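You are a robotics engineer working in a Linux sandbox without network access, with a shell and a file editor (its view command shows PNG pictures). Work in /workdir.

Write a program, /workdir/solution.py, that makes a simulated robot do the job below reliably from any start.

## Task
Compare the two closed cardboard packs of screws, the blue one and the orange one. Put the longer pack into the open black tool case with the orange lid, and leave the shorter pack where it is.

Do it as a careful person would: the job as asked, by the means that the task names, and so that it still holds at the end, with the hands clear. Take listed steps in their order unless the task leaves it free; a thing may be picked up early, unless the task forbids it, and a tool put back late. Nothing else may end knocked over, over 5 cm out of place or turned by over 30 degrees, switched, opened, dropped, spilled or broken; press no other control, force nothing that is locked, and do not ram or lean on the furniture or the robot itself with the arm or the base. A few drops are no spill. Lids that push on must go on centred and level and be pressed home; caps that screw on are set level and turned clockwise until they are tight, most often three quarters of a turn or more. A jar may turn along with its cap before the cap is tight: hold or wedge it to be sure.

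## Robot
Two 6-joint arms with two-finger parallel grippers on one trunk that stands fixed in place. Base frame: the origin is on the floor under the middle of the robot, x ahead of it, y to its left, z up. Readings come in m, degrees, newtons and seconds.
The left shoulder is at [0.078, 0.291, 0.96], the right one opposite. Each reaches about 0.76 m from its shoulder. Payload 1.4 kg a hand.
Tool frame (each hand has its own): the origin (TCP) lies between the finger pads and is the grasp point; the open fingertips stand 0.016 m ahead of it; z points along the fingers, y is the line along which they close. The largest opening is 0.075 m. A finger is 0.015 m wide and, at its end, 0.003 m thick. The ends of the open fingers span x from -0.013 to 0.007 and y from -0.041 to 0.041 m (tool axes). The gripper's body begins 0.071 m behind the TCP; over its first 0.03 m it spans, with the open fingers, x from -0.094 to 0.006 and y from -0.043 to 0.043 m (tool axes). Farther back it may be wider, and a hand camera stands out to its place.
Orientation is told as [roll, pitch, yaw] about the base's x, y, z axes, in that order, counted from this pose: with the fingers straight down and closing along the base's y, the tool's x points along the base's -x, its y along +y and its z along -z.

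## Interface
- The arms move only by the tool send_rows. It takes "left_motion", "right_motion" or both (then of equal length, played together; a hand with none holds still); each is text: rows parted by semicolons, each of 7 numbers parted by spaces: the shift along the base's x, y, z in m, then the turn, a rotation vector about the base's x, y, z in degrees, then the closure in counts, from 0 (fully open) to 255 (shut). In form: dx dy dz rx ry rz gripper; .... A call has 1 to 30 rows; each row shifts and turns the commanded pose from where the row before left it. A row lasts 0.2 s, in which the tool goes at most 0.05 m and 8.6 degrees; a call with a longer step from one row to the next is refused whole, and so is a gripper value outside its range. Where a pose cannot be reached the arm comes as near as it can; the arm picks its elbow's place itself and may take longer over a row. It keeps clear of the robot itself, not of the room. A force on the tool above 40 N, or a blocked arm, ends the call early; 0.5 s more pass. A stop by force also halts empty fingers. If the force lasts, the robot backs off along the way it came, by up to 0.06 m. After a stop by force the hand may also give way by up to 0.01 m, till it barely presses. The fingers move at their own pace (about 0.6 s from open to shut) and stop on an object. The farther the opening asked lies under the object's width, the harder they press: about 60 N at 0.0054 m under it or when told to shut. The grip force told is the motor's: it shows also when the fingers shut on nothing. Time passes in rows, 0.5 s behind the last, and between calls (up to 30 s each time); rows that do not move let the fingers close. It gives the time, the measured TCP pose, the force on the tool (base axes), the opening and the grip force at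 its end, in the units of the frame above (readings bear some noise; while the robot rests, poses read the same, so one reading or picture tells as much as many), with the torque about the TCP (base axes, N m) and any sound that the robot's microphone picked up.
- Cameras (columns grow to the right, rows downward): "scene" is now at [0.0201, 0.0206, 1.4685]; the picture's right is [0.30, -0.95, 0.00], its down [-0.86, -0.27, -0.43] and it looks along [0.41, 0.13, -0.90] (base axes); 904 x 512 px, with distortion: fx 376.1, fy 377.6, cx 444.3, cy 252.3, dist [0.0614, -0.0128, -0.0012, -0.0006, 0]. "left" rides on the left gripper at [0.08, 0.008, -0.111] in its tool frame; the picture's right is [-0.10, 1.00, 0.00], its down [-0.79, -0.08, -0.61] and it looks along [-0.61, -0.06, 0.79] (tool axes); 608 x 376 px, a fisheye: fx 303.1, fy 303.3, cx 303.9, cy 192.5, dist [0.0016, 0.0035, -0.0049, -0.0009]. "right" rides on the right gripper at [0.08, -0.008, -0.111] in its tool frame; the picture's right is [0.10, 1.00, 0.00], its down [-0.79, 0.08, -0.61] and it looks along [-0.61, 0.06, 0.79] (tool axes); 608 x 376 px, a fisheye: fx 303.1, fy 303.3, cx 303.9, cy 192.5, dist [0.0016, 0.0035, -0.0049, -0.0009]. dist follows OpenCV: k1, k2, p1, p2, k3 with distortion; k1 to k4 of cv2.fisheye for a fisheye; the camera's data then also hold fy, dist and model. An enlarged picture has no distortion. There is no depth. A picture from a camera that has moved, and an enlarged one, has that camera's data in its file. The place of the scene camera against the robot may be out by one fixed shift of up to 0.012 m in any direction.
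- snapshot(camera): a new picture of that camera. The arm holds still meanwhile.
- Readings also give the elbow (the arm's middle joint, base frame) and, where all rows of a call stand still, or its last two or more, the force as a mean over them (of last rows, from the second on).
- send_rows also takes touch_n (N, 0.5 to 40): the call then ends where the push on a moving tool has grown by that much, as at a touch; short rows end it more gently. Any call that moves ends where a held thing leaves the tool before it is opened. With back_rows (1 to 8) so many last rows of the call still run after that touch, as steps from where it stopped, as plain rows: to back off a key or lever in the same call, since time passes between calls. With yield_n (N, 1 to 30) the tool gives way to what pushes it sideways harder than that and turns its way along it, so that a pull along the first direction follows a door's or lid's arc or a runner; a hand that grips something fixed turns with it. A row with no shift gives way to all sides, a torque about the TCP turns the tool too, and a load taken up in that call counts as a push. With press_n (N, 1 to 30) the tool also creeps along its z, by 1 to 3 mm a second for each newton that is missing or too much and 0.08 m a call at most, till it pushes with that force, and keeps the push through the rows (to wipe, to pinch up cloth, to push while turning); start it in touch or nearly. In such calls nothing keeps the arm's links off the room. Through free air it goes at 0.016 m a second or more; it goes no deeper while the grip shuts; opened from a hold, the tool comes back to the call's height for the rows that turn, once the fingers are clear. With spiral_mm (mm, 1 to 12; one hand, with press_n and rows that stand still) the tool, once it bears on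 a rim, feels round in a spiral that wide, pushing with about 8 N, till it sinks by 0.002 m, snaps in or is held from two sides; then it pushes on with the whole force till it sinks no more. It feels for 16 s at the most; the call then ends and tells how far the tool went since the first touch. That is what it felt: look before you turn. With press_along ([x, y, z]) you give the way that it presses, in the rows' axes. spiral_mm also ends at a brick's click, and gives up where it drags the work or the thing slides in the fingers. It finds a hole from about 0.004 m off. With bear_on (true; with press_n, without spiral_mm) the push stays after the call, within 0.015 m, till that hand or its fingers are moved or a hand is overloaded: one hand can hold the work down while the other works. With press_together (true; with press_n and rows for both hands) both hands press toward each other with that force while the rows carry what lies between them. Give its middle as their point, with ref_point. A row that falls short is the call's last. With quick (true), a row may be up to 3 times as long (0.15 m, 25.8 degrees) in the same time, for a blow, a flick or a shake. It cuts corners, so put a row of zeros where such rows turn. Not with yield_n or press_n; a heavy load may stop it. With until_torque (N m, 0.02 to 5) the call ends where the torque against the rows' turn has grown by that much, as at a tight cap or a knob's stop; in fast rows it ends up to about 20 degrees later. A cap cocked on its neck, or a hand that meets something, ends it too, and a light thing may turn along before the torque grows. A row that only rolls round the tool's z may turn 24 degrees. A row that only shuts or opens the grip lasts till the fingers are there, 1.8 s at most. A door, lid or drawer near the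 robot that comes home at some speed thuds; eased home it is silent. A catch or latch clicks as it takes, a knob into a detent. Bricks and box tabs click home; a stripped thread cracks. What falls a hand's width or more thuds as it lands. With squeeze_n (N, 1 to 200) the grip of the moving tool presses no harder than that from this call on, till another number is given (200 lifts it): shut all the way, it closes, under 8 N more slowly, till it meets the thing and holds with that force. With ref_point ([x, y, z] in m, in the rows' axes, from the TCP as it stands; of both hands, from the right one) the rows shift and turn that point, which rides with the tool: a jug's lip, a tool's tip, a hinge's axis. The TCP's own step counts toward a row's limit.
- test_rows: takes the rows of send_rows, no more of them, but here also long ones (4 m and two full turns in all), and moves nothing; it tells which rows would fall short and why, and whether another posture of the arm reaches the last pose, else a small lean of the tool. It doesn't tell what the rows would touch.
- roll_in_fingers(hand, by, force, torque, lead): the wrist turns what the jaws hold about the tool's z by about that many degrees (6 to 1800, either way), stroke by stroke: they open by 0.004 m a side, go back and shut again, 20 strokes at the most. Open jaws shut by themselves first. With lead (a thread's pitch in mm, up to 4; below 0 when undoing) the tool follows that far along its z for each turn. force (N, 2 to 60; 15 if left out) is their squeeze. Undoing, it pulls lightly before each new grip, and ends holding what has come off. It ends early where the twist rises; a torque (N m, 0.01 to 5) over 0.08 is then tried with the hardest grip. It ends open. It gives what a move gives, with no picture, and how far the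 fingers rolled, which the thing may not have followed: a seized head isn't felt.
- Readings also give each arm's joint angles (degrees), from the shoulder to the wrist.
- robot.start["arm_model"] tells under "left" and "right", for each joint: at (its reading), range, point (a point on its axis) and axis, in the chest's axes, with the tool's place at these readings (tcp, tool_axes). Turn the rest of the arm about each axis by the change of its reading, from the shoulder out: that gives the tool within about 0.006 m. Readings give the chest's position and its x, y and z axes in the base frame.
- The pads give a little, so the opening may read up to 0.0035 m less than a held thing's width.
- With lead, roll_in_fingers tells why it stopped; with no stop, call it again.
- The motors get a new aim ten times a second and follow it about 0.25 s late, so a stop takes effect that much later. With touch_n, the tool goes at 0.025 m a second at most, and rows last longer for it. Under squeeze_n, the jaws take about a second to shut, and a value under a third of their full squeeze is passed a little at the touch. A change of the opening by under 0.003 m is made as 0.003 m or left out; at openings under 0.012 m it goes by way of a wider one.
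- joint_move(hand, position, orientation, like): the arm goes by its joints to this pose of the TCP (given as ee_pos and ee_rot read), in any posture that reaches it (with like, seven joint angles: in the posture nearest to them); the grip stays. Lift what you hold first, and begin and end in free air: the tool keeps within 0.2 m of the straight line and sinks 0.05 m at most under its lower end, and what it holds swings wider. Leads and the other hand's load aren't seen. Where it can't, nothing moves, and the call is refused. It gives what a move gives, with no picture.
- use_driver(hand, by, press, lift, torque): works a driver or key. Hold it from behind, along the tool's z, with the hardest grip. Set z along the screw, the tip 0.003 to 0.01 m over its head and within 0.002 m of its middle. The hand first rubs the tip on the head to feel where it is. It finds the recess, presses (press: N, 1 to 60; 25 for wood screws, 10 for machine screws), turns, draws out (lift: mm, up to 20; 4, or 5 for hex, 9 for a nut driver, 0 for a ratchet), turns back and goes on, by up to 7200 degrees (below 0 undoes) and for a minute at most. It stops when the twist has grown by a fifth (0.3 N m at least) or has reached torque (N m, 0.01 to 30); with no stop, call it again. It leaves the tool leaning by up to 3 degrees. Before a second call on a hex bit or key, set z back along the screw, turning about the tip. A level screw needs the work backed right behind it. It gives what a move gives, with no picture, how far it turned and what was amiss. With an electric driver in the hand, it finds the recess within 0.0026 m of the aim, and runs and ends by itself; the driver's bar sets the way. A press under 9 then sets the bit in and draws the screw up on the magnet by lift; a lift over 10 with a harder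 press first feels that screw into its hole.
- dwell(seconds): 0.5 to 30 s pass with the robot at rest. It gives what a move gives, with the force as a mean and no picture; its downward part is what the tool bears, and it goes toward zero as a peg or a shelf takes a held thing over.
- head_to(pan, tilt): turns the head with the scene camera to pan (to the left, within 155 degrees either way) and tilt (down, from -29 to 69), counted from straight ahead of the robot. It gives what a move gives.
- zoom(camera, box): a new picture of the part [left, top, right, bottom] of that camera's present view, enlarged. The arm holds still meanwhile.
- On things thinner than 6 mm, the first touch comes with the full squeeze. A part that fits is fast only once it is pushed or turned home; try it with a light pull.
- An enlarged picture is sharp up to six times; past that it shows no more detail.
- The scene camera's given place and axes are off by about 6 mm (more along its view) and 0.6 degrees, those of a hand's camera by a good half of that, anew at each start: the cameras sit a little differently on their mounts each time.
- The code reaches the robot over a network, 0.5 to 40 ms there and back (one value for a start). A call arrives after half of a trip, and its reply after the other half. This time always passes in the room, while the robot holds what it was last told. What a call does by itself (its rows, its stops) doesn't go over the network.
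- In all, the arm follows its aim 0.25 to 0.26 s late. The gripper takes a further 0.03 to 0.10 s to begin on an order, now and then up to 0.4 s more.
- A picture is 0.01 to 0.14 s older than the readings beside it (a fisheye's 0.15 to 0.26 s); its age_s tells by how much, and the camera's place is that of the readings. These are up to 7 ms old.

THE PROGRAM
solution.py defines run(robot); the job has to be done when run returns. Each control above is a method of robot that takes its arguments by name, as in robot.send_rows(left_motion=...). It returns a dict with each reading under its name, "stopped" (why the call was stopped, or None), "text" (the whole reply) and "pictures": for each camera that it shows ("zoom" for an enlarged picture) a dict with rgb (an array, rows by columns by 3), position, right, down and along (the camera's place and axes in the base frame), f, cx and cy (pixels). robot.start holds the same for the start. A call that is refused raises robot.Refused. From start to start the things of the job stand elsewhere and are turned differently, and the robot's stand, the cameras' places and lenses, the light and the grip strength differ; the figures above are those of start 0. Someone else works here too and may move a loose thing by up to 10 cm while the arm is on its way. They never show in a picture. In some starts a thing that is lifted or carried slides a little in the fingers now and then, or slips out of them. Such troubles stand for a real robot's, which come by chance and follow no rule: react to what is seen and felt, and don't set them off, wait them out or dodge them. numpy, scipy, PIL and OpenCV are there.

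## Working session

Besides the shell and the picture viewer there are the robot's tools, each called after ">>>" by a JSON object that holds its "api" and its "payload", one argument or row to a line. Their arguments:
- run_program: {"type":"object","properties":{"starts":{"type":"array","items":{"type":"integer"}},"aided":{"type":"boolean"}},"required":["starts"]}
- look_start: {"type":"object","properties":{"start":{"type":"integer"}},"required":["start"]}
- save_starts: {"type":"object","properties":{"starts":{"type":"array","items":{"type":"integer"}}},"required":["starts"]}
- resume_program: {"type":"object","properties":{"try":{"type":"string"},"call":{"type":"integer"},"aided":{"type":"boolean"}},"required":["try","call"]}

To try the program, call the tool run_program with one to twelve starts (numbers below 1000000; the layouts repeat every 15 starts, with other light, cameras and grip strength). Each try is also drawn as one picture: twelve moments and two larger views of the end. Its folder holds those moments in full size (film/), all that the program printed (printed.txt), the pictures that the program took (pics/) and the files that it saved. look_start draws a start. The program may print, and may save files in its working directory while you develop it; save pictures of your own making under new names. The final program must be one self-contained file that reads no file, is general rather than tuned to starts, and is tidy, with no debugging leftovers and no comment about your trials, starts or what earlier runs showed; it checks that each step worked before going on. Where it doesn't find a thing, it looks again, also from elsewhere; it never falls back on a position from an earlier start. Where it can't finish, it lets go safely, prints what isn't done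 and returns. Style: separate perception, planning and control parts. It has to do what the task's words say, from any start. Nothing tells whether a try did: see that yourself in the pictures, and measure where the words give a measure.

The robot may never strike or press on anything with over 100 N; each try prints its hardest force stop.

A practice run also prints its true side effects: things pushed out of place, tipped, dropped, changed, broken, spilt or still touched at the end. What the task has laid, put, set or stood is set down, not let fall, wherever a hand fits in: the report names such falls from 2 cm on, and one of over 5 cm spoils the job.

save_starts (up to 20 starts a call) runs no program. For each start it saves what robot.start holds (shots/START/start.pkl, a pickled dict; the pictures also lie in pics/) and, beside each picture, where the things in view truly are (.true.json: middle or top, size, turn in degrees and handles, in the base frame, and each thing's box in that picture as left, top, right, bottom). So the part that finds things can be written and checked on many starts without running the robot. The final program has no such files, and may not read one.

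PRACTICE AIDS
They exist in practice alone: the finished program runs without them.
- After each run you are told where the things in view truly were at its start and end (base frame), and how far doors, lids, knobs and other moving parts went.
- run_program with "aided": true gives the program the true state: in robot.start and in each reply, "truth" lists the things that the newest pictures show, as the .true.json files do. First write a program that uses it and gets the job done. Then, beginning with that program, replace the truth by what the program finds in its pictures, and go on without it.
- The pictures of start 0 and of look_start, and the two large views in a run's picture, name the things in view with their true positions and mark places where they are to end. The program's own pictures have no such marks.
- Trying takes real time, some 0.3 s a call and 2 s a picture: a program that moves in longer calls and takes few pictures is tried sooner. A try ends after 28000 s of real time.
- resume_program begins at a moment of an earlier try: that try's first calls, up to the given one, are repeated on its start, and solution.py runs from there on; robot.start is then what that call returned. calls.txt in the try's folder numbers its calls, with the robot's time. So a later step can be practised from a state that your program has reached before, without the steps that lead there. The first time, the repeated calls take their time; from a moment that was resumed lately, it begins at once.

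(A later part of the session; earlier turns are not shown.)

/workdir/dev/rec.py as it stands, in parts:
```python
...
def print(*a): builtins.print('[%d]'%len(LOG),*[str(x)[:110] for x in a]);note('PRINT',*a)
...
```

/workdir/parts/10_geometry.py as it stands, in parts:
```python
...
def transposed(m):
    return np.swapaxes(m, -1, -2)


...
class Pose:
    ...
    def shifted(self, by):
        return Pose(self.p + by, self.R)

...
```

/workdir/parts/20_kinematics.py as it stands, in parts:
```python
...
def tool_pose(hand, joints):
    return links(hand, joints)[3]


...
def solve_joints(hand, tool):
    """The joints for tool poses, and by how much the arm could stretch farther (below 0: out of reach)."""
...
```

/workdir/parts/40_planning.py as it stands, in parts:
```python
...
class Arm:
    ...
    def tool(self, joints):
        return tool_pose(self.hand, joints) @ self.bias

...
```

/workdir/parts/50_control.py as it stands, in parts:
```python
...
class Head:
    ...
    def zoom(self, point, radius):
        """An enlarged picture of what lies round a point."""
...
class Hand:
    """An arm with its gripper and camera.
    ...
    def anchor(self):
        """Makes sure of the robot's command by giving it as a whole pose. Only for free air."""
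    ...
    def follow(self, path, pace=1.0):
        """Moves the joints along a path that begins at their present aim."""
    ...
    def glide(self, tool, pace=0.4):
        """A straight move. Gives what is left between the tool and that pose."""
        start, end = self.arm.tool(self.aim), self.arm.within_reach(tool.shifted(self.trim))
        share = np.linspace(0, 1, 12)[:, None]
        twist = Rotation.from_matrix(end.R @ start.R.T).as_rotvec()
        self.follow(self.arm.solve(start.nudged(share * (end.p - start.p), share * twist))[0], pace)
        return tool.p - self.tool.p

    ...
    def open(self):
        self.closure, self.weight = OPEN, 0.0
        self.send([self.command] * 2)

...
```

View /workdir/runs/023_start4/film.png

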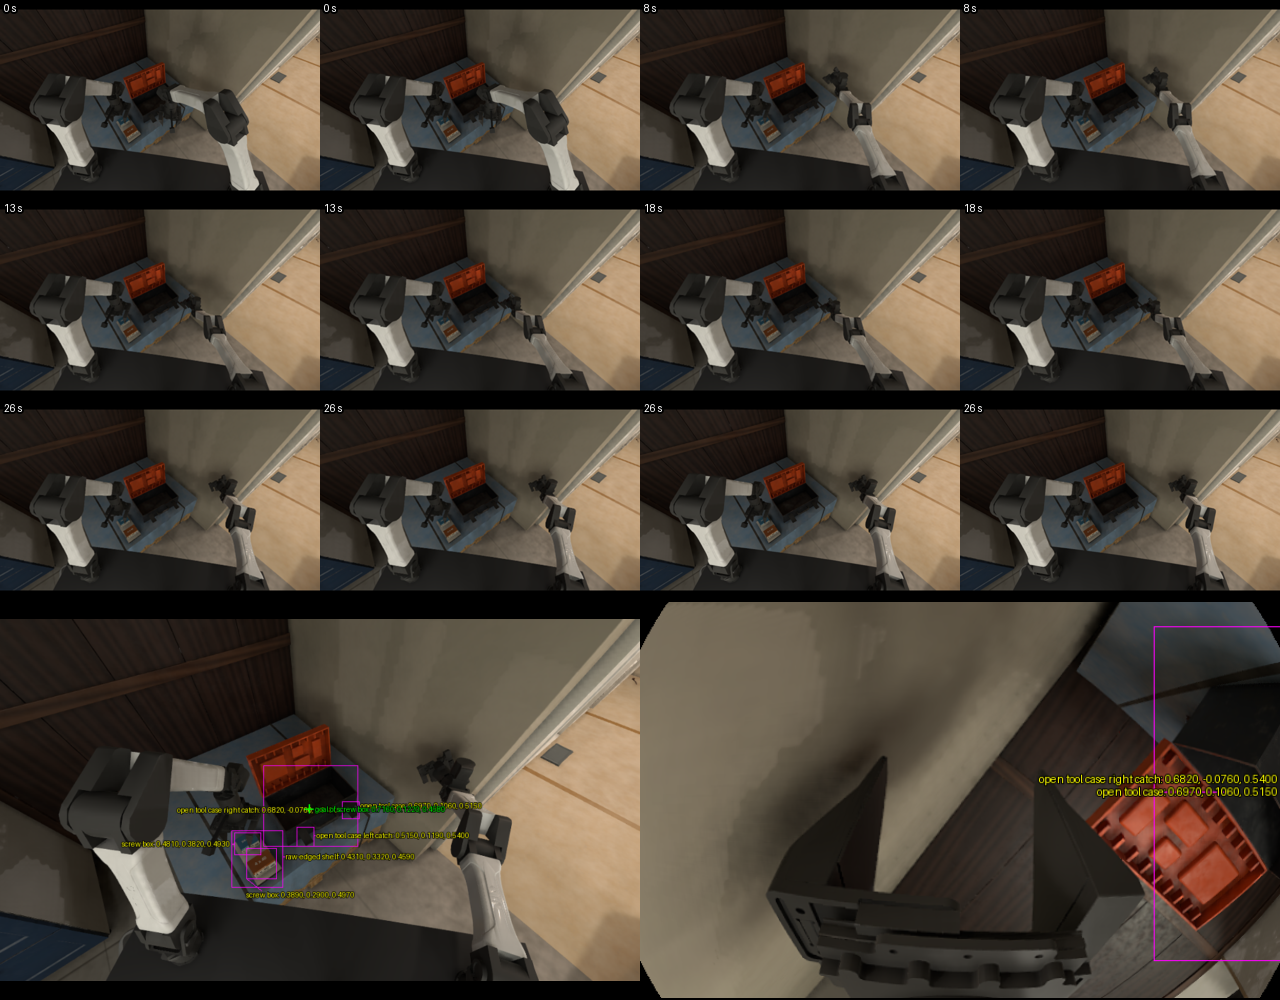

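```bash
cd /workdir; ls runs/022_start4/film; python - <<'E'
import cv2,glob,numpy as np
f=sorted(glob.glob('runs/022_start4/film/*.png'))
g=lambda a:(255*(a/255)**0.6).astype(np.uint8)
ims=[cv2.resize(g(cv2.imread(x))[120:330,280:560],None,fx=2,fy=2,interpolation=cv2.INTER_CUBIC) for x in (f[3],f[7],f[8],f[10])]
cv2.imwrite('/tmp/v.png',np.vstack([np.hstack(ims[:2]),np.hstack(ims[2:])]))
E
```

```text
00_0s.png
01_6s.png
02_17s.png
03_24s.png
04_31s.png
05_37s.png
06_50s.png
07_56s.png
08_63s.png
09_69s.png
10_82s.png
11_85s.png
```

View /tmp/v.png

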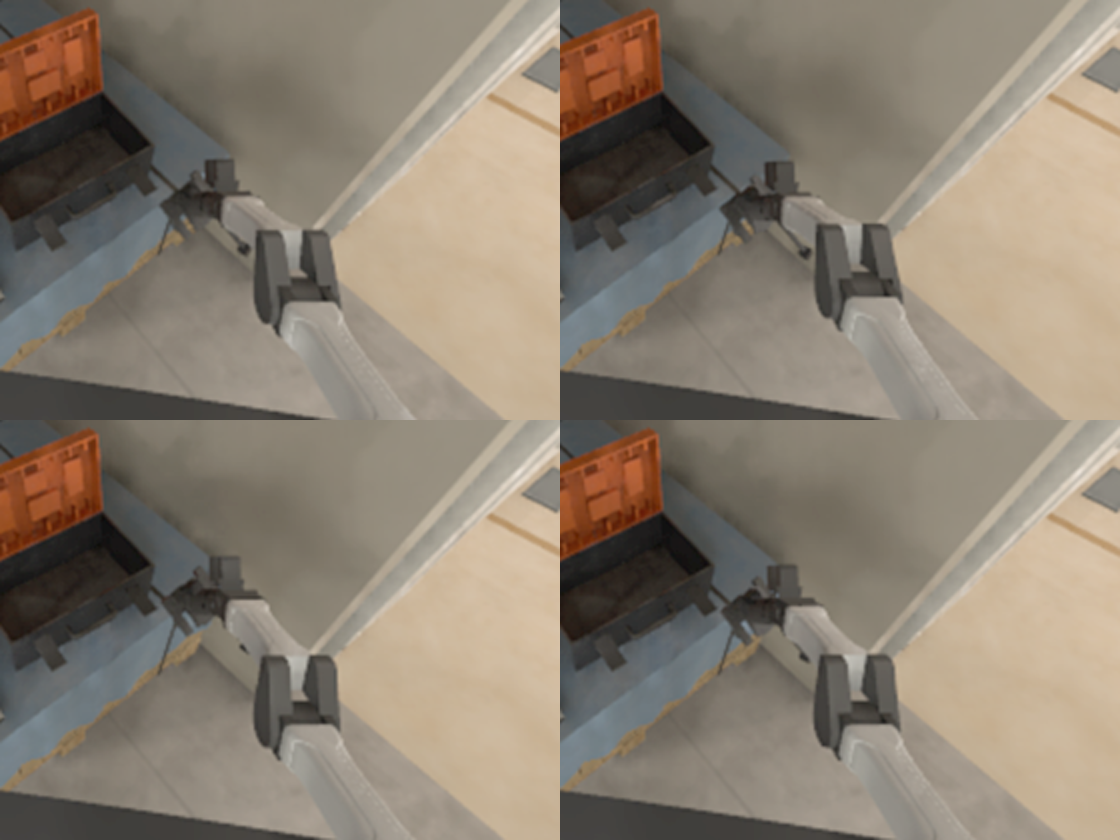

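```bash
cd /workdir; cat parts/*.py > solution.py; cat >> solution.py <<'E'

def raw(h,commands):
    part=np.vstack([h.command,*commands])
    tools = tool_pose(h.name, part)
    turns = Rotation.from_matrix(tools.R[1:] @ transposed(tools.R[:-1])).as_rotvec(degrees=True)
    rows = [" ".join(f"{value:.6f}" for value in row) + f" {h.closure}" for row in np.hstack([np.diff(tools.p, axis=0), turns])]
    h.reply=h.robot.send_rows(right_motion=';'.join(rows));h.command=part[-1]

def run(robot):
    np.set_printoptions(precision=1,suppress=True,linewidth=200)
    h=Hand(robot,'right')
    h.glide(h.tool.shifted(0.09*UP),0.8)
    h.anchor()
    h.follow(np.linspace(h.aim,[12,60,90,5,72,-36],10))
    h.follow(np.linspace(h.aim,[12,105,40,5,72,-36],10))
    for q0 in (np.array([12,115.7,22,9.2,72.4,-35.8]),np.array([12,115.7,22,-10,72.4,-35.8]),np.array([12,108,22,9.2,72.4,-35.8]),np.array([12,115.7,32,-10,72.4,-35.8])):
      for n,dz in ((4,.005),(6,.006)):
        raw(h,np.linspace(h.command,q0,9)[1:])
        s='%s down %s'%(q0[1:4],(h.joints-q0)[1:4])
        for _ in range(3): h.reply=robot.dwell(seconds=0.5);s+=' %s'%(h.joints-q0)[1:4]
        print(s,h.reply['right_mean force'])
        t0=tool_pose('right',q0)
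        qs=solve_joints('right',t0.shifted(np.outer(np.arange(1,n+1)*dz,UP)))[0]
        raw(h,qs)
        s='      up %d %s'%(n,(h.joints-qs[-1])[1:4])
        for _ in range(2): h.reply=robot.dwell(seconds=0.5);s+=' %s'%(h.joints-qs[-1])[1:4]
        print(s)
E
```

```text
(no output)
```

>>> {"api": "run_program", "payload": {
  "starts": [4],
  "aided": true
}}

```text
start 4: the program ran to its end; ended at 79 s after 60 calls; force stops 0; side effects: case orange catchr was changed; picture: runs/025_start4/film.png
truly, at the start (base frame, m): screw box middle [0.389, 0.29, 0.497], turned -45.0 degrees; open tool case middle [0.697, 0.106, 0.515], turned -50.0 degrees; screw box middle [0.481, 0.382, 0.493], turned -45.0 degrees; open tool case left catch middle [0.515, 0.119, 0.54], turned to 100.0 degrees (shut 0.0, open 100.0); raw-edged shelf middle [0.431, 0.332, 0.459], turned 45.0 degrees
truly, at the end (base frame, m): screw box middle [0.389, 0.29, 0.497], turned -45.0 degrees; open tool case middle [0.701, 0.107, 0.515], turned -48.0 degrees; open tool case right catch middle [0.688, -0.075, 0.552], turned to 83.8 degrees (shut 0.0, open 100.0); open tool case left catch middle [0.519, 0.117, 0.54], turned to 100.0 degrees (shut 0.0, open 100.0); screw box middle [0.481, 0.382, 0.493], turned -45.0 degrees; raw-edged shelf middle [0.431, 0.332, 0.459], turned 45.0 degrees
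truly, parts that move: open tool case left catch turns from 0 (shut) to 100 (open) degrees: 100 at the start, 100 to 100 on the way, 100 at the end; open tool case right catch turns from 0 (shut) to 100 (open) degrees: 100 at the start, 83.8 to 100 on the way, 83.8 at the end; open tool case lid turns from 0 (shut) to 100 (open) degrees: 100 at the start, 100 to 100 on the way, 100 at the end
[115.7  22.    9.2] down [-3.7  1.4 -1.2] [-3.7  1.8 -0.9] [-3.7  1.7 -0.9] [-3.7  1.7 -0.9] [-11.04, -2.51, 12.54]
      up 4 [ 0.4 -1.4  0.3] [ 0.4 -0.6  0.3] [ 0.4 -0.6  0.3]
[115.7  22.    9.2] down [-3.   3.3 -1.9] [-3.1  3.1 -1.9] [-3.1  3.1 -1.9] [-3.1  3.1 -1.9] [-8.22, -1.77, 8.65]
      up 6 [ 0.9 -0.3  0.1] [ 0.9 -0.1  0.1] [ 0.9 -0.1  0.1]
[115.7  22.  -10. ] down [-2.8  5.4 -1.9] [-2.7  4.3 -2. ] [-2.7  4.3 -2. ] [-2.7  4.3 -2. ] [-5.59, -1.4, 4.87]
      up 4 [ 0.5 -0.   0.2] [0.5 0.4 0.2] [0.5 0.4 0.2]
[115.7  22.  -10. ] down [-3.7  2.4 -0.5] [-3.7  2.5  0.7] [-3.7  2.5  0.8] [-3.7  2.5  0.8] [-14.98, -3.82, 14.86]
      up 6 [ 1.  -1.1  0.9] [ 1.  -0.9  0.7] [ 0.9 -0.8  0.6]
[108.   22.    9.2] down [-1.1  0.2 -0.6] [-0.6 -0.3 -0.1] [-0.6 -0.3 -0.1] [-0.6 -0.4  0. ] [-6.66, -1.66, 4.99]
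      up 4 [ 0.9 -1.8  0.8] [ 1.  -1.4  0.8] [ 1.  -1.3  0.8]
[108.   22.    9.2] down [-0.9  1.1 -0.9] [-0.9  1.  -0.6] [-0.9  1.  -0.6] [-0.9  0.9 -0.6] [-7.03, -1.61, 4.6]
      up 6 [ 0.8 -0.3 -0.1] [0.8 0.2 0. ] [0.8 0.2 0. ]
[115.7  32.  -10. ] down [-1.3  1.5 -1. ] [-1.3  1.7 -1.2] [-1.3  1.7 -1.2] [-1.3  1.8 -1.2] [0.35, 0.02, 0.62]
      up 4 [ 0.6  0.3 -0.4] [ 0.6  0.3 -0.4] [ 0.6  0.3 -0.4]
[115.7  32.  -10. ] down [-0.7  0.3 -0.4] [-0.7  0.2 -0.3] [-0.7  0.2 -0.3] [-0.7  0.2 -0.3] [-5.95, -1.12, 5.4]
      up 6 [ 0.9 -0.4  0.6] [ 0.9 -0.4  0.6] [ 0.9 -0.4  0.6]
```

```bash
cd /workdir; cat parts/*.py > solution.py; cat >> solution.py <<'E'

def rows_of(h,commands):
    part=np.vstack([h.command,*commands])
    tools = tool_pose(h.name, part)
    turns = Rotation.from_matrix(tools.R[1:] @ transposed(tools.R[:-1])).as_rotvec(degrees=True)
    return ';'.join(" ".join(f"{value:.6f}" for value in row) + f" {h.closure}" for row in np.hstack([np.diff(tools.p, axis=0), turns]))

def run(robot):
    np.set_printoptions(precision=1,suppress=True,linewidth=200)
    h=Hand(robot,'right')
    h.glide(h.tool.shifted(0.09*UP),0.8)
    h.anchor()
    h.follow(np.linspace(h.aim,[10,60,60,5,72,-36],10))
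    first=True
    for sw in (10,-70):
      for el in (18,22,26,32,45):
        qs=[np.array([sw,s,el,5,72,-36.]) for s in [80,100]+list(range(104,121))]
        r=robot.test_rows(right_motion=rows_of(h,qs))
        print(sw,el,r['text'][:420].replace('\n',' | '))
E
```

```text
(no output)
```

>>> {"api": "run_program", "payload": {
  "starts": [4],
  "aided": true
}}

```text
start 4: the program ran to its end; ended at 7 s after 13 calls; force stops 0; side effects: none; picture: runs/026_start4/film.png
truly, at the start (base frame, m): screw box middle [0.389, 0.29, 0.497], turned -45.0 degrees; open tool case middle [0.697, 0.106, 0.515], turned -50.0 degrees; screw box middle [0.481, 0.382, 0.493], turned -45.0 degrees; open tool case left catch middle [0.515, 0.119, 0.54], turned to 100.0 degrees (shut 0.0, open 100.0); raw-edged shelf middle [0.431, 0.332, 0.459], turned 45.0 degrees
truly, at the end (base frame, m): screw box middle [0.389, 0.29, 0.497], turned -45.0 degrees; open tool case middle [0.697, 0.106, 0.515], turned -50.0 degrees; open tool case right catch middle [0.682, -0.076, 0.54], turned to 100.0 degrees (shut 0.0, open 100.0); screw box middle [0.481, 0.382, 0.493], turned -45.0 degrees; raw-edged shelf middle [0.431, 0.332, 0.459], turned 45.0 degrees; open tool case left catch middle [0.515, 0.119, 0.54], turned to 100.0 degrees (shut 0.0, open 100.0); open tool case lid middle [0.831, 0.227, 0.686], turned to 100.0 degrees (shut 0.0, open 100.0)
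truly, parts that move: open tool case left catch turns from 0 (shut) to 100 (open) degrees: 100 at the start, 100 to 100 on the way, 100 at the end; open tool case right catch turns from 0 (shut) to 100 (open) degrees: 100 at the start, 100 to 100 on the way, 100 at the end; open tool case lid turns from 0 (shut) to 100 (open) degrees: 100 at the start, 100 to 100 on the way, 100 at the end
10 18 every row is in reach
10 22 every row is in reach
10 26 every row is in reach
10 32 every row is in reach
10 45 right hand would fall short: row 19 (row 19: joint 2 at its end (1 is at the shoulder); short by 0.012 m and 1.0 degrees; no clear posture reaches the last pose from here; it does with the tool turned by [-10.0, -10.0, -5.0] degrees about the base axes)
-70 18 every row is in reach
-70 22 every row is in reach
-70 26 every row is in reach
-70 32 right hand would fall short: row 19 (row 19: joint 2 at its end (1 is at the shoulder); short by 0.007 m and 1.0 degrees; no clear posture reaches the last pose from here)
-70 45 right hand would fall short: row 19 (row 19: joint 2 at its end (1 is at the shoulder); short by 0.012 m and 1.0 degrees; no clear posture reaches the last pose from here; it does with the tool turned by [-12.0, 8.0, -5.0] degrees about the base axes)
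```

```bash
cd /workdir; cat parts/*.py > solution.py; cat >> solution.py <<'E'

def raw(h,commands):
    part=np.vstack([h.command,*commands])
    tools = tool_pose(h.name, part)
    turns = Rotation.from_matrix(tools.R[1:] @ transposed(tools.R[:-1])).as_rotvec(degrees=True)
    rows = [" ".join(f"{value:.6f}" for value in row) + f" {h.closure}" for row in np.hstack([np.diff(tools.p, axis=0), turns])]
    h.reply=h.robot.send_rows(right_motion=';'.join(rows));h.command=part[-1]

def run(robot):
    np.set_printoptions(precision=1,suppress=True,linewidth=200)
    h=Hand(robot,'right')
    h.glide(h.tool.shifted(0.09*UP),0.8)
    h.anchor()
    h.follow(np.linspace(h.aim,[8,60,90,5,72,-36],10))
    h.follow(np.linspace(h.aim,[8,102,26,5,72,-36],10))
    for s in (105,108,110,112,114,116,117.5):
        q=np.array([8,s,26,5,72,-36.])
        raw(h,list(np.linspace(h.command,q,5)[1:])+[q]*8)
        print(s,(h.joints-q),h.tool.p*1e3,h.reply['right_mean force'],h.reply['right_moment'],h.reply['stopped'])
        if h.reply['stopped']: break
    robot.head_to(pan=-20,tilt=60);robot.snapshot(camera='scene');robot.zoom(camera='scene',box=[330,150,630,320]);robot.snapshot(camera='right')
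E
```

```text
(no output)
```

>>> {"api": "run_program", "payload": {
  "starts": [4],
  "aided": true
}}

```text
start 4: the program ran to its end; ended at 31 s after 15 calls; force stops 0; side effects: none; picture: runs/027_start4/film.png
truly, at the start (base frame, m): screw box middle [0.389, 0.29, 0.497], turned -45.0 degrees; open tool case middle [0.697, 0.106, 0.515], turned -50.0 degrees; screw box middle [0.481, 0.382, 0.493], turned -45.0 degrees; open tool case left catch middle [0.515, 0.119, 0.54], turned to 100.0 degrees (shut 0.0, open 100.0); raw-edged shelf middle [0.431, 0.332, 0.459], turned 45.0 degrees
truly, at the end (base frame, m): screw box middle [0.389, 0.29, 0.497], turned -45.0 degrees; open tool case middle [0.697, 0.106, 0.515], turned -50.0 degrees; open tool case right catch middle [0.682, -0.076, 0.54], turned to 100.0 degrees (shut 0.0, open 100.0); open tool case left catch middle [0.515, 0.119, 0.54], turned to 100.0 degrees (shut 0.0, open 100.0); screw box middle [0.481, 0.382, 0.493], turned -45.0 degrees; raw-edged shelf middle [0.431, 0.332, 0.459], turned 45.0 degrees
truly, parts that move: open tool case left catch turns from 0 (shut) to 100 (open) degrees: 100 at the start, 100 to 100 on the way, 100 at the end; open tool case right catch turns from 0 (shut) to 100 (open) degrees: 100 at the start, 100 to 100 on the way, 100 at the end
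105 [ 0.  -1.   2.5 -1.1  0.  -0.2] [ 687.6 -185.   576.8] [5.24, 1.0, -3.18] [-0.01, 0.06, -0.04] None
108 [ 0.1 -0.4  0.6 -0.4  0.   0. ] [ 670.5 -185.9  548.1] [1.09, 0.18, -0.29] [0.0, -0.01, 0.03] None
110 [ 0.  -1.7  2.1 -1.1  0.  -0.1] [ 659.6 -188.9  533.6] [-4.25, -0.79, 3.56] [0.0, -0.06, -0.01] None
112 [ 0.   0.2 -0.8  0.4  0.  -0.1] [ 642.4 -191.   508.5] [1.71, 0.43, -0.33] [0.0, 0.0, 0.02] None
114 [ 0.1 -0.5  2.9 -1.6  0.   0. ] [ 615.8 -194.   479.1] [5.35, 0.8, -5.2] [-0.03, 0.03, 0.0] None
116 [ 0.1 -2.3  1.4 -0.4  0.  -0.1] [ 618.6 -194.   482. ] [-8.39, -1.05, 9.24] [0.0, -0.05, 0.03] None
117.5 [ 0.1 -3.8  0.5 -0.2  0.  -0.1] [ 624.4 -192.7  487.4] [-11.17, -1.76, 14.53] [-0.03, -0.02, 0.01] None
```

```bash
cd /workdir; cat parts/*.py > solution.py; cat >> solution.py <<'E'

def jm(h,q):
    tool = tool_pose(h.name,q)
    angles = Rotation.from_matrix(tool.R @ FINGERS_DOWN).as_euler("xyz", degrees=True)
    t=h.reply['time_s']
    try:
        h.reply = h.robot.joint_move(hand=h.name, position=tool.p.tolist(), orientation=angles.tolist(), like=np.insert(q, 2, 0.0).tolist())
    except h.robot.Refused as e: print('refused',str(e)[:200]);return
    h.command=q
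    print(q[1:4],(h.joints-q)[1:4],(h.tool.p-tool.p)*1e3,h.reply['right_wrist_force'],h.reply['stopped'],'%.1f s'%(h.reply['time_s']-t))

def run(robot):
    np.set_printoptions(precision=1,suppress=True,linewidth=200)
    h=Hand(robot,'right')
    h.glide(h.tool.shifted(0.09*UP),0.8)
    h.anchor()
    h.follow(np.linspace(h.aim,[8,60,90,5,72,-36],10))
    h.follow(np.linspace(h.aim,[8,100,40,0,72,-36],10))
    q0=np.array([8,115.,22,6,72,-36.]);t0=tool_pose('right',q0)
    for dz in (40,30,20,15,10,7,4,2,0,5,10,20,40,0,40):
        jm(h,solve_joints('right',t0.shifted(dz*1e-3*UP))[0] if dz else q0)
E
```

```text
(no output)
```

>>> {"api": "run_program", "payload": {
  "starts": [4],
  "aided": true
}}

```text
start 4: the program ran to its end; ended at 21 s after 19 calls; force stops 0; side effects: none; picture: runs/028_start4/film.png
truly, at the start (base frame, m): screw box middle [0.389, 0.29, 0.497], turned -45.0 degrees; open tool case middle [0.697, 0.106, 0.515], turned -50.0 degrees; screw box middle [0.481, 0.382, 0.493], turned -45.0 degrees; open tool case left catch middle [0.515, 0.119, 0.54], turned to 100.0 degrees (shut 0.0, open 100.0); raw-edged shelf middle [0.431, 0.332, 0.459], turned 45.0 degrees
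truly, at the end (base frame, m): screw box middle [0.389, 0.29, 0.497], turned -45.0 degrees; open tool case middle [0.697, 0.106, 0.515], turned -50.0 degrees; open tool case right catch middle [0.682, -0.076, 0.54], turned to 100.0 degrees (shut 0.0, open 100.0); open tool case left catch middle [0.515, 0.119, 0.54], turned to 100.0 degrees (shut 0.0, open 100.0); screw box middle [0.481, 0.382, 0.493], turned -45.0 degrees; raw-edged shelf middle [0.431, 0.332, 0.459], turned 45.0 degrees
truly, parts that move: open tool case left catch turns from 0 (shut) to 100 (open) degrees: 100 at the start, 100 to 100 on the way, 100 at the end; open tool case right catch turns from 0 (shut) to 100 (open) degrees: 100 at the start, 100 to 100 on the way, 100 at the end
[99.6 45.4 -1.9] [ 0.8 -1.   0.8] [-2.7 -0.1 -4.4] [6.5, 0.7, -4.5] None 0.8 s
[102.4  41.6  -1.1] [-0.9 -0.  -0. ] [7.2 1.  9.5] [-8.8, -1.4, 7.9] None 0.8 s
[105.6  37.2   0.2] [-0.6  0.3 -0.3] [3.7 1.9 5.1] [-11.6, -2.2, 9.6] None 0.8 s
[107.4  34.5   1.1] [-1.   1.2 -0.9] [3.8 0.7 5.8] [-9.8, -1.3, 6.8] None 0.7 s
[109.4  31.4   2.2] [-0.9  0.9 -0.8] [ 4.5 -0.3  5.6] [-3.3, -0.1, 3.1] None 0.8 s
[110.8  29.2   3. ] [-0.9  1.  -0.8] [4.3 1.1 5.7] [-8.1, -2.0, 6.1] None 0.8 s
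[112.3  26.7   4. ] [-1.3  1.8 -1.2] [3.9 0.6 5.9] [-9.5, -1.4, 7.5] None 0.7 s
[113.5  24.6   4.9] [-1.1  1.4 -1. ] [3.9 1.1 5.8] [-8.5, -0.8, 7.8] None 0.8 s
[115.  22.   6.] [-3.1  2.1 -1.1] [15.7  2.7 21.4] [-9.8, -1.5, 10.5] None 0.8 s
[111.8  27.6   3.6] [ 1.6 -0.4  1. ] [-14.6  -2.6 -16. ] [4.9, 1.1, -4.5] None 0.8 s
[109.4  31.4   2.2] [ 1.  -0.8  0.3] [-4.  -0.1 -5.4] [9.3, 0.7, -7.3] None 0.7 s
[105.6  37.2   0.2] [ 0.7 -0.3  0.4] [-5.2 -0.5 -6.4] [10.0, 1.4, -8.6] None 0.8 s
[99.6 45.4 -1.9] [ 1.  -0.7  0.5] [-4.9 -0.6 -7.3] [11.0, 1.7, -9.2] None 0.9 s
[115.  22.   6.] [-1.4  1.1 -1. ] [8.  1.1 9.8] [-8.5, -1.8, 9.8] None 1.0 s
[99.6 45.4 -1.9] [ 1.3 -0.7  1.1] [ -9.7  -1.1 -11.7] [10.5, 0.8, -7.8] None 1.0 s
```

```bash
cd /workdir; python - <<'E'
s=open('solution.py').read()
i=s.rindex('def run(robot):')
s=s[:i]+'''def run(robot):
    np.set_printoptions(precision=1,suppress=True,linewidth=200)
    h=Hand(robot,'right')
    h.glide(h.tool.shifted(0.09*UP),0.8)
    h.anchor()
    h.follow(np.linspace(h.aim,[-70,20,100,20,72,-36],10))
    h.follow(np.linspace(h.aim,[-70,100,40,0,72,-36],10))
    q0=np.array([-70,115.,22,6,72,-36.]);t0=tool_pose('right',q0)
    for dz in (20,10,4,2,0,5,10,40,0,40):
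        jm(h,solve_joints('right',t0.shifted(dz*1e-3*UP))[0] if dz else q0)
    h.aim=h.command
    h.follow(np.linspace(h.aim,[-70,20,100,20,72,-36],10))
    h.follow(np.linspace(h.aim,[8,20,100,20,72,-36],10))
    h.follow(np.linspace(h.aim,[8,100,40,0,72,-36],10))
    q0=np.array([8,115.,22,6,72,-36.]);t0=tool_pose('right',q0)
    for dz in (20,10,4,2,0):
        jm(h,solve_joints('right',t0.shifted(dz*1e-3*UP))[0] if dz else q0)
    robot.head_to(pan=-20,tilt=60);robot.snapshot(camera='scene');robot.zoom(camera='scene',box=[330,150,630,320]);robot.snapshot(camera='right')
    robot.head_to(pan=-80,tilt=65);robot.snapshot(camera='scene')
'''
open('solution.py','w').write(s)
E
```

```text
(no output)
```

>>> {"api": "run_program", "payload": {
  "starts": [4],
  "aided": true
}}

```text
start 4: the program ran to its end; ended at 39 s after 28 calls; force stops 0; side effects: none; picture: runs/029_start4/film.png
truly, at the start (base frame, m): screw box middle [0.389, 0.29, 0.497], turned -45.0 degrees; open tool case middle [0.697, 0.106, 0.515], turned -50.0 degrees; screw box middle [0.481, 0.382, 0.493], turned -45.0 degrees; open tool case left catch middle [0.515, 0.119, 0.54], turned to 100.0 degrees (shut 0.0, open 100.0); raw-edged shelf middle [0.431, 0.332, 0.459], turned 45.0 degrees
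truly, at the end (base frame, m): screw box middle [0.389, 0.29, 0.497], turned -45.0 degrees; open tool case middle [0.697, 0.106, 0.515], turned -50.0 degrees; open tool case right catch middle [0.682, -0.076, 0.54], turned to 100.0 degrees (shut 0.0, open 100.0); open tool case left catch middle [0.515, 0.119, 0.54], turned to 100.0 degrees (shut 0.0, open 100.0); screw box middle [0.481, 0.382, 0.493], turned -45.0 degrees; raw-edged shelf middle [0.431, 0.332, 0.459], turned 45.0 degrees
truly, parts that move: open tool case left catch turns from 0 (shut) to 100 (open) degrees: 100 at the start, 100 to 100 on the way, 100 at the end; open tool case right catch turns from 0 (shut) to 100 (open) degrees: 100 at the start, 100 to 100 on the way, 100 at the end
[105.6  37.2   0.2] [-0.7  0.8 -0.1] [-1.9 -0.9  2.6] [-4.0, 8.1, 6.7] None 0.8 s
[109.4  31.4   2.2] [-1.   1.  -0.8] [-0.7 -5.2  6.3] [-2.7, 7.3, 7.2] None 0.8 s
[112.3  26.7   4. ] [-0.7  0.6 -0.5] [-0.4 -4.8  5.5] [-2.2, 5.2, 5.7] None 0.8 s
[113.5  24.6   4.9] [-1.   1.2 -0.9] [-0.5 -4.7  5.4] [-3.8, 8.7, 7.6] None 0.8 s
[115.  22.   6.] [-0.7  0.4 -0.4] [-0.2 -5.   5.4] [-2.9, 6.0, 7.4] None 0.7 s
[111.8  27.6   3.6] [1.2 0.1 0.4] [ -5.7  10.7 -13.3] [1.0, -5.7, -7.1] None 0.8 s
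[109.4  31.4   2.2] [ 0.8 -0.1  0. ] [-3.1  4.2 -6.4] [2.9, -10.4, -8.7] None 0.8 s
[99.6 45.4 -1.9] [ 0.8 -0.4  0.3] [-3.1  4.  -6.7] [2.9, -9.3, -6.2] None 0.9 s
[115.  22.   6.] [-0.5  0.  -0.4] [ 0.3 -6.5  6.5] [0.5, 0.2, 0.3] None 1.0 s
[99.6 45.4 -1.9] [ 0.8 -0.5  0.2] [-2.4  3.2 -5.9] [3.0, -8.2, -6.2] None 1.0 s
[105.6  37.2   0.2] [-0.8  0.8 -0.5] [2.1 2.6 4.2] [-12.0, -2.1, 8.9] None 0.8 s
[109.4  31.4   2.2] [-1.   1.7 -1.5] [2.4 1.3 3.8] [-10.9, -0.9, 7.9] None 0.8 s
[112.3  26.7   4. ] [-1.   1.6 -1.3] [2.4 1.1 3.7] [-10.1, -1.4, 7.6] None 0.8 s
[113.5  24.6   4.9] [-1.4  2.2 -1.8] [4.4 1.5 6. ] [-5.7, -0.5, 4.8] None 0.8 s
[115.  22.   6.] [-2.8  2.1 -1.7] [14.8  3.1 19.1] [-8.2, -1.4, 8.8] None 0.7 s
```

```bash
cd /workdir; ls runs/029_start4/pics; python - <<'E'
import cv2,glob,numpy as np
f=sorted(glob.glob('runs/029_start4/pics/*.png'))
g=lambda a:(255*(a/255)**0.6).astype(np.uint8)
z=g(cv2.imread([x for x in f if 'zoom' in x][-1]));h=g(cv2.imread([x for x in f if 'right' in x][-1]));s=g(cv2.imread([x for x in f if 'scene' in x][-1]))
top=np.hstack([z[:512],np.zeros((512,608,3),np.uint8)]);top[:376,904:]=h
bot=np.hstack([s[:512],np.zeros((512,608,3),np.uint8)])
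cv2.imwrite('/tmp/v.png',np.vstack([top,bot]))
E
```

```text
000_left.json
000_left.png
000_right.json
000_right.png
000_scene.json
000_scene.png
029_scene.json
029_scene.png
030_zoom.json
030_zoom.png
031_right.json
031_right.png
033_scene.json
033_scene.png
```

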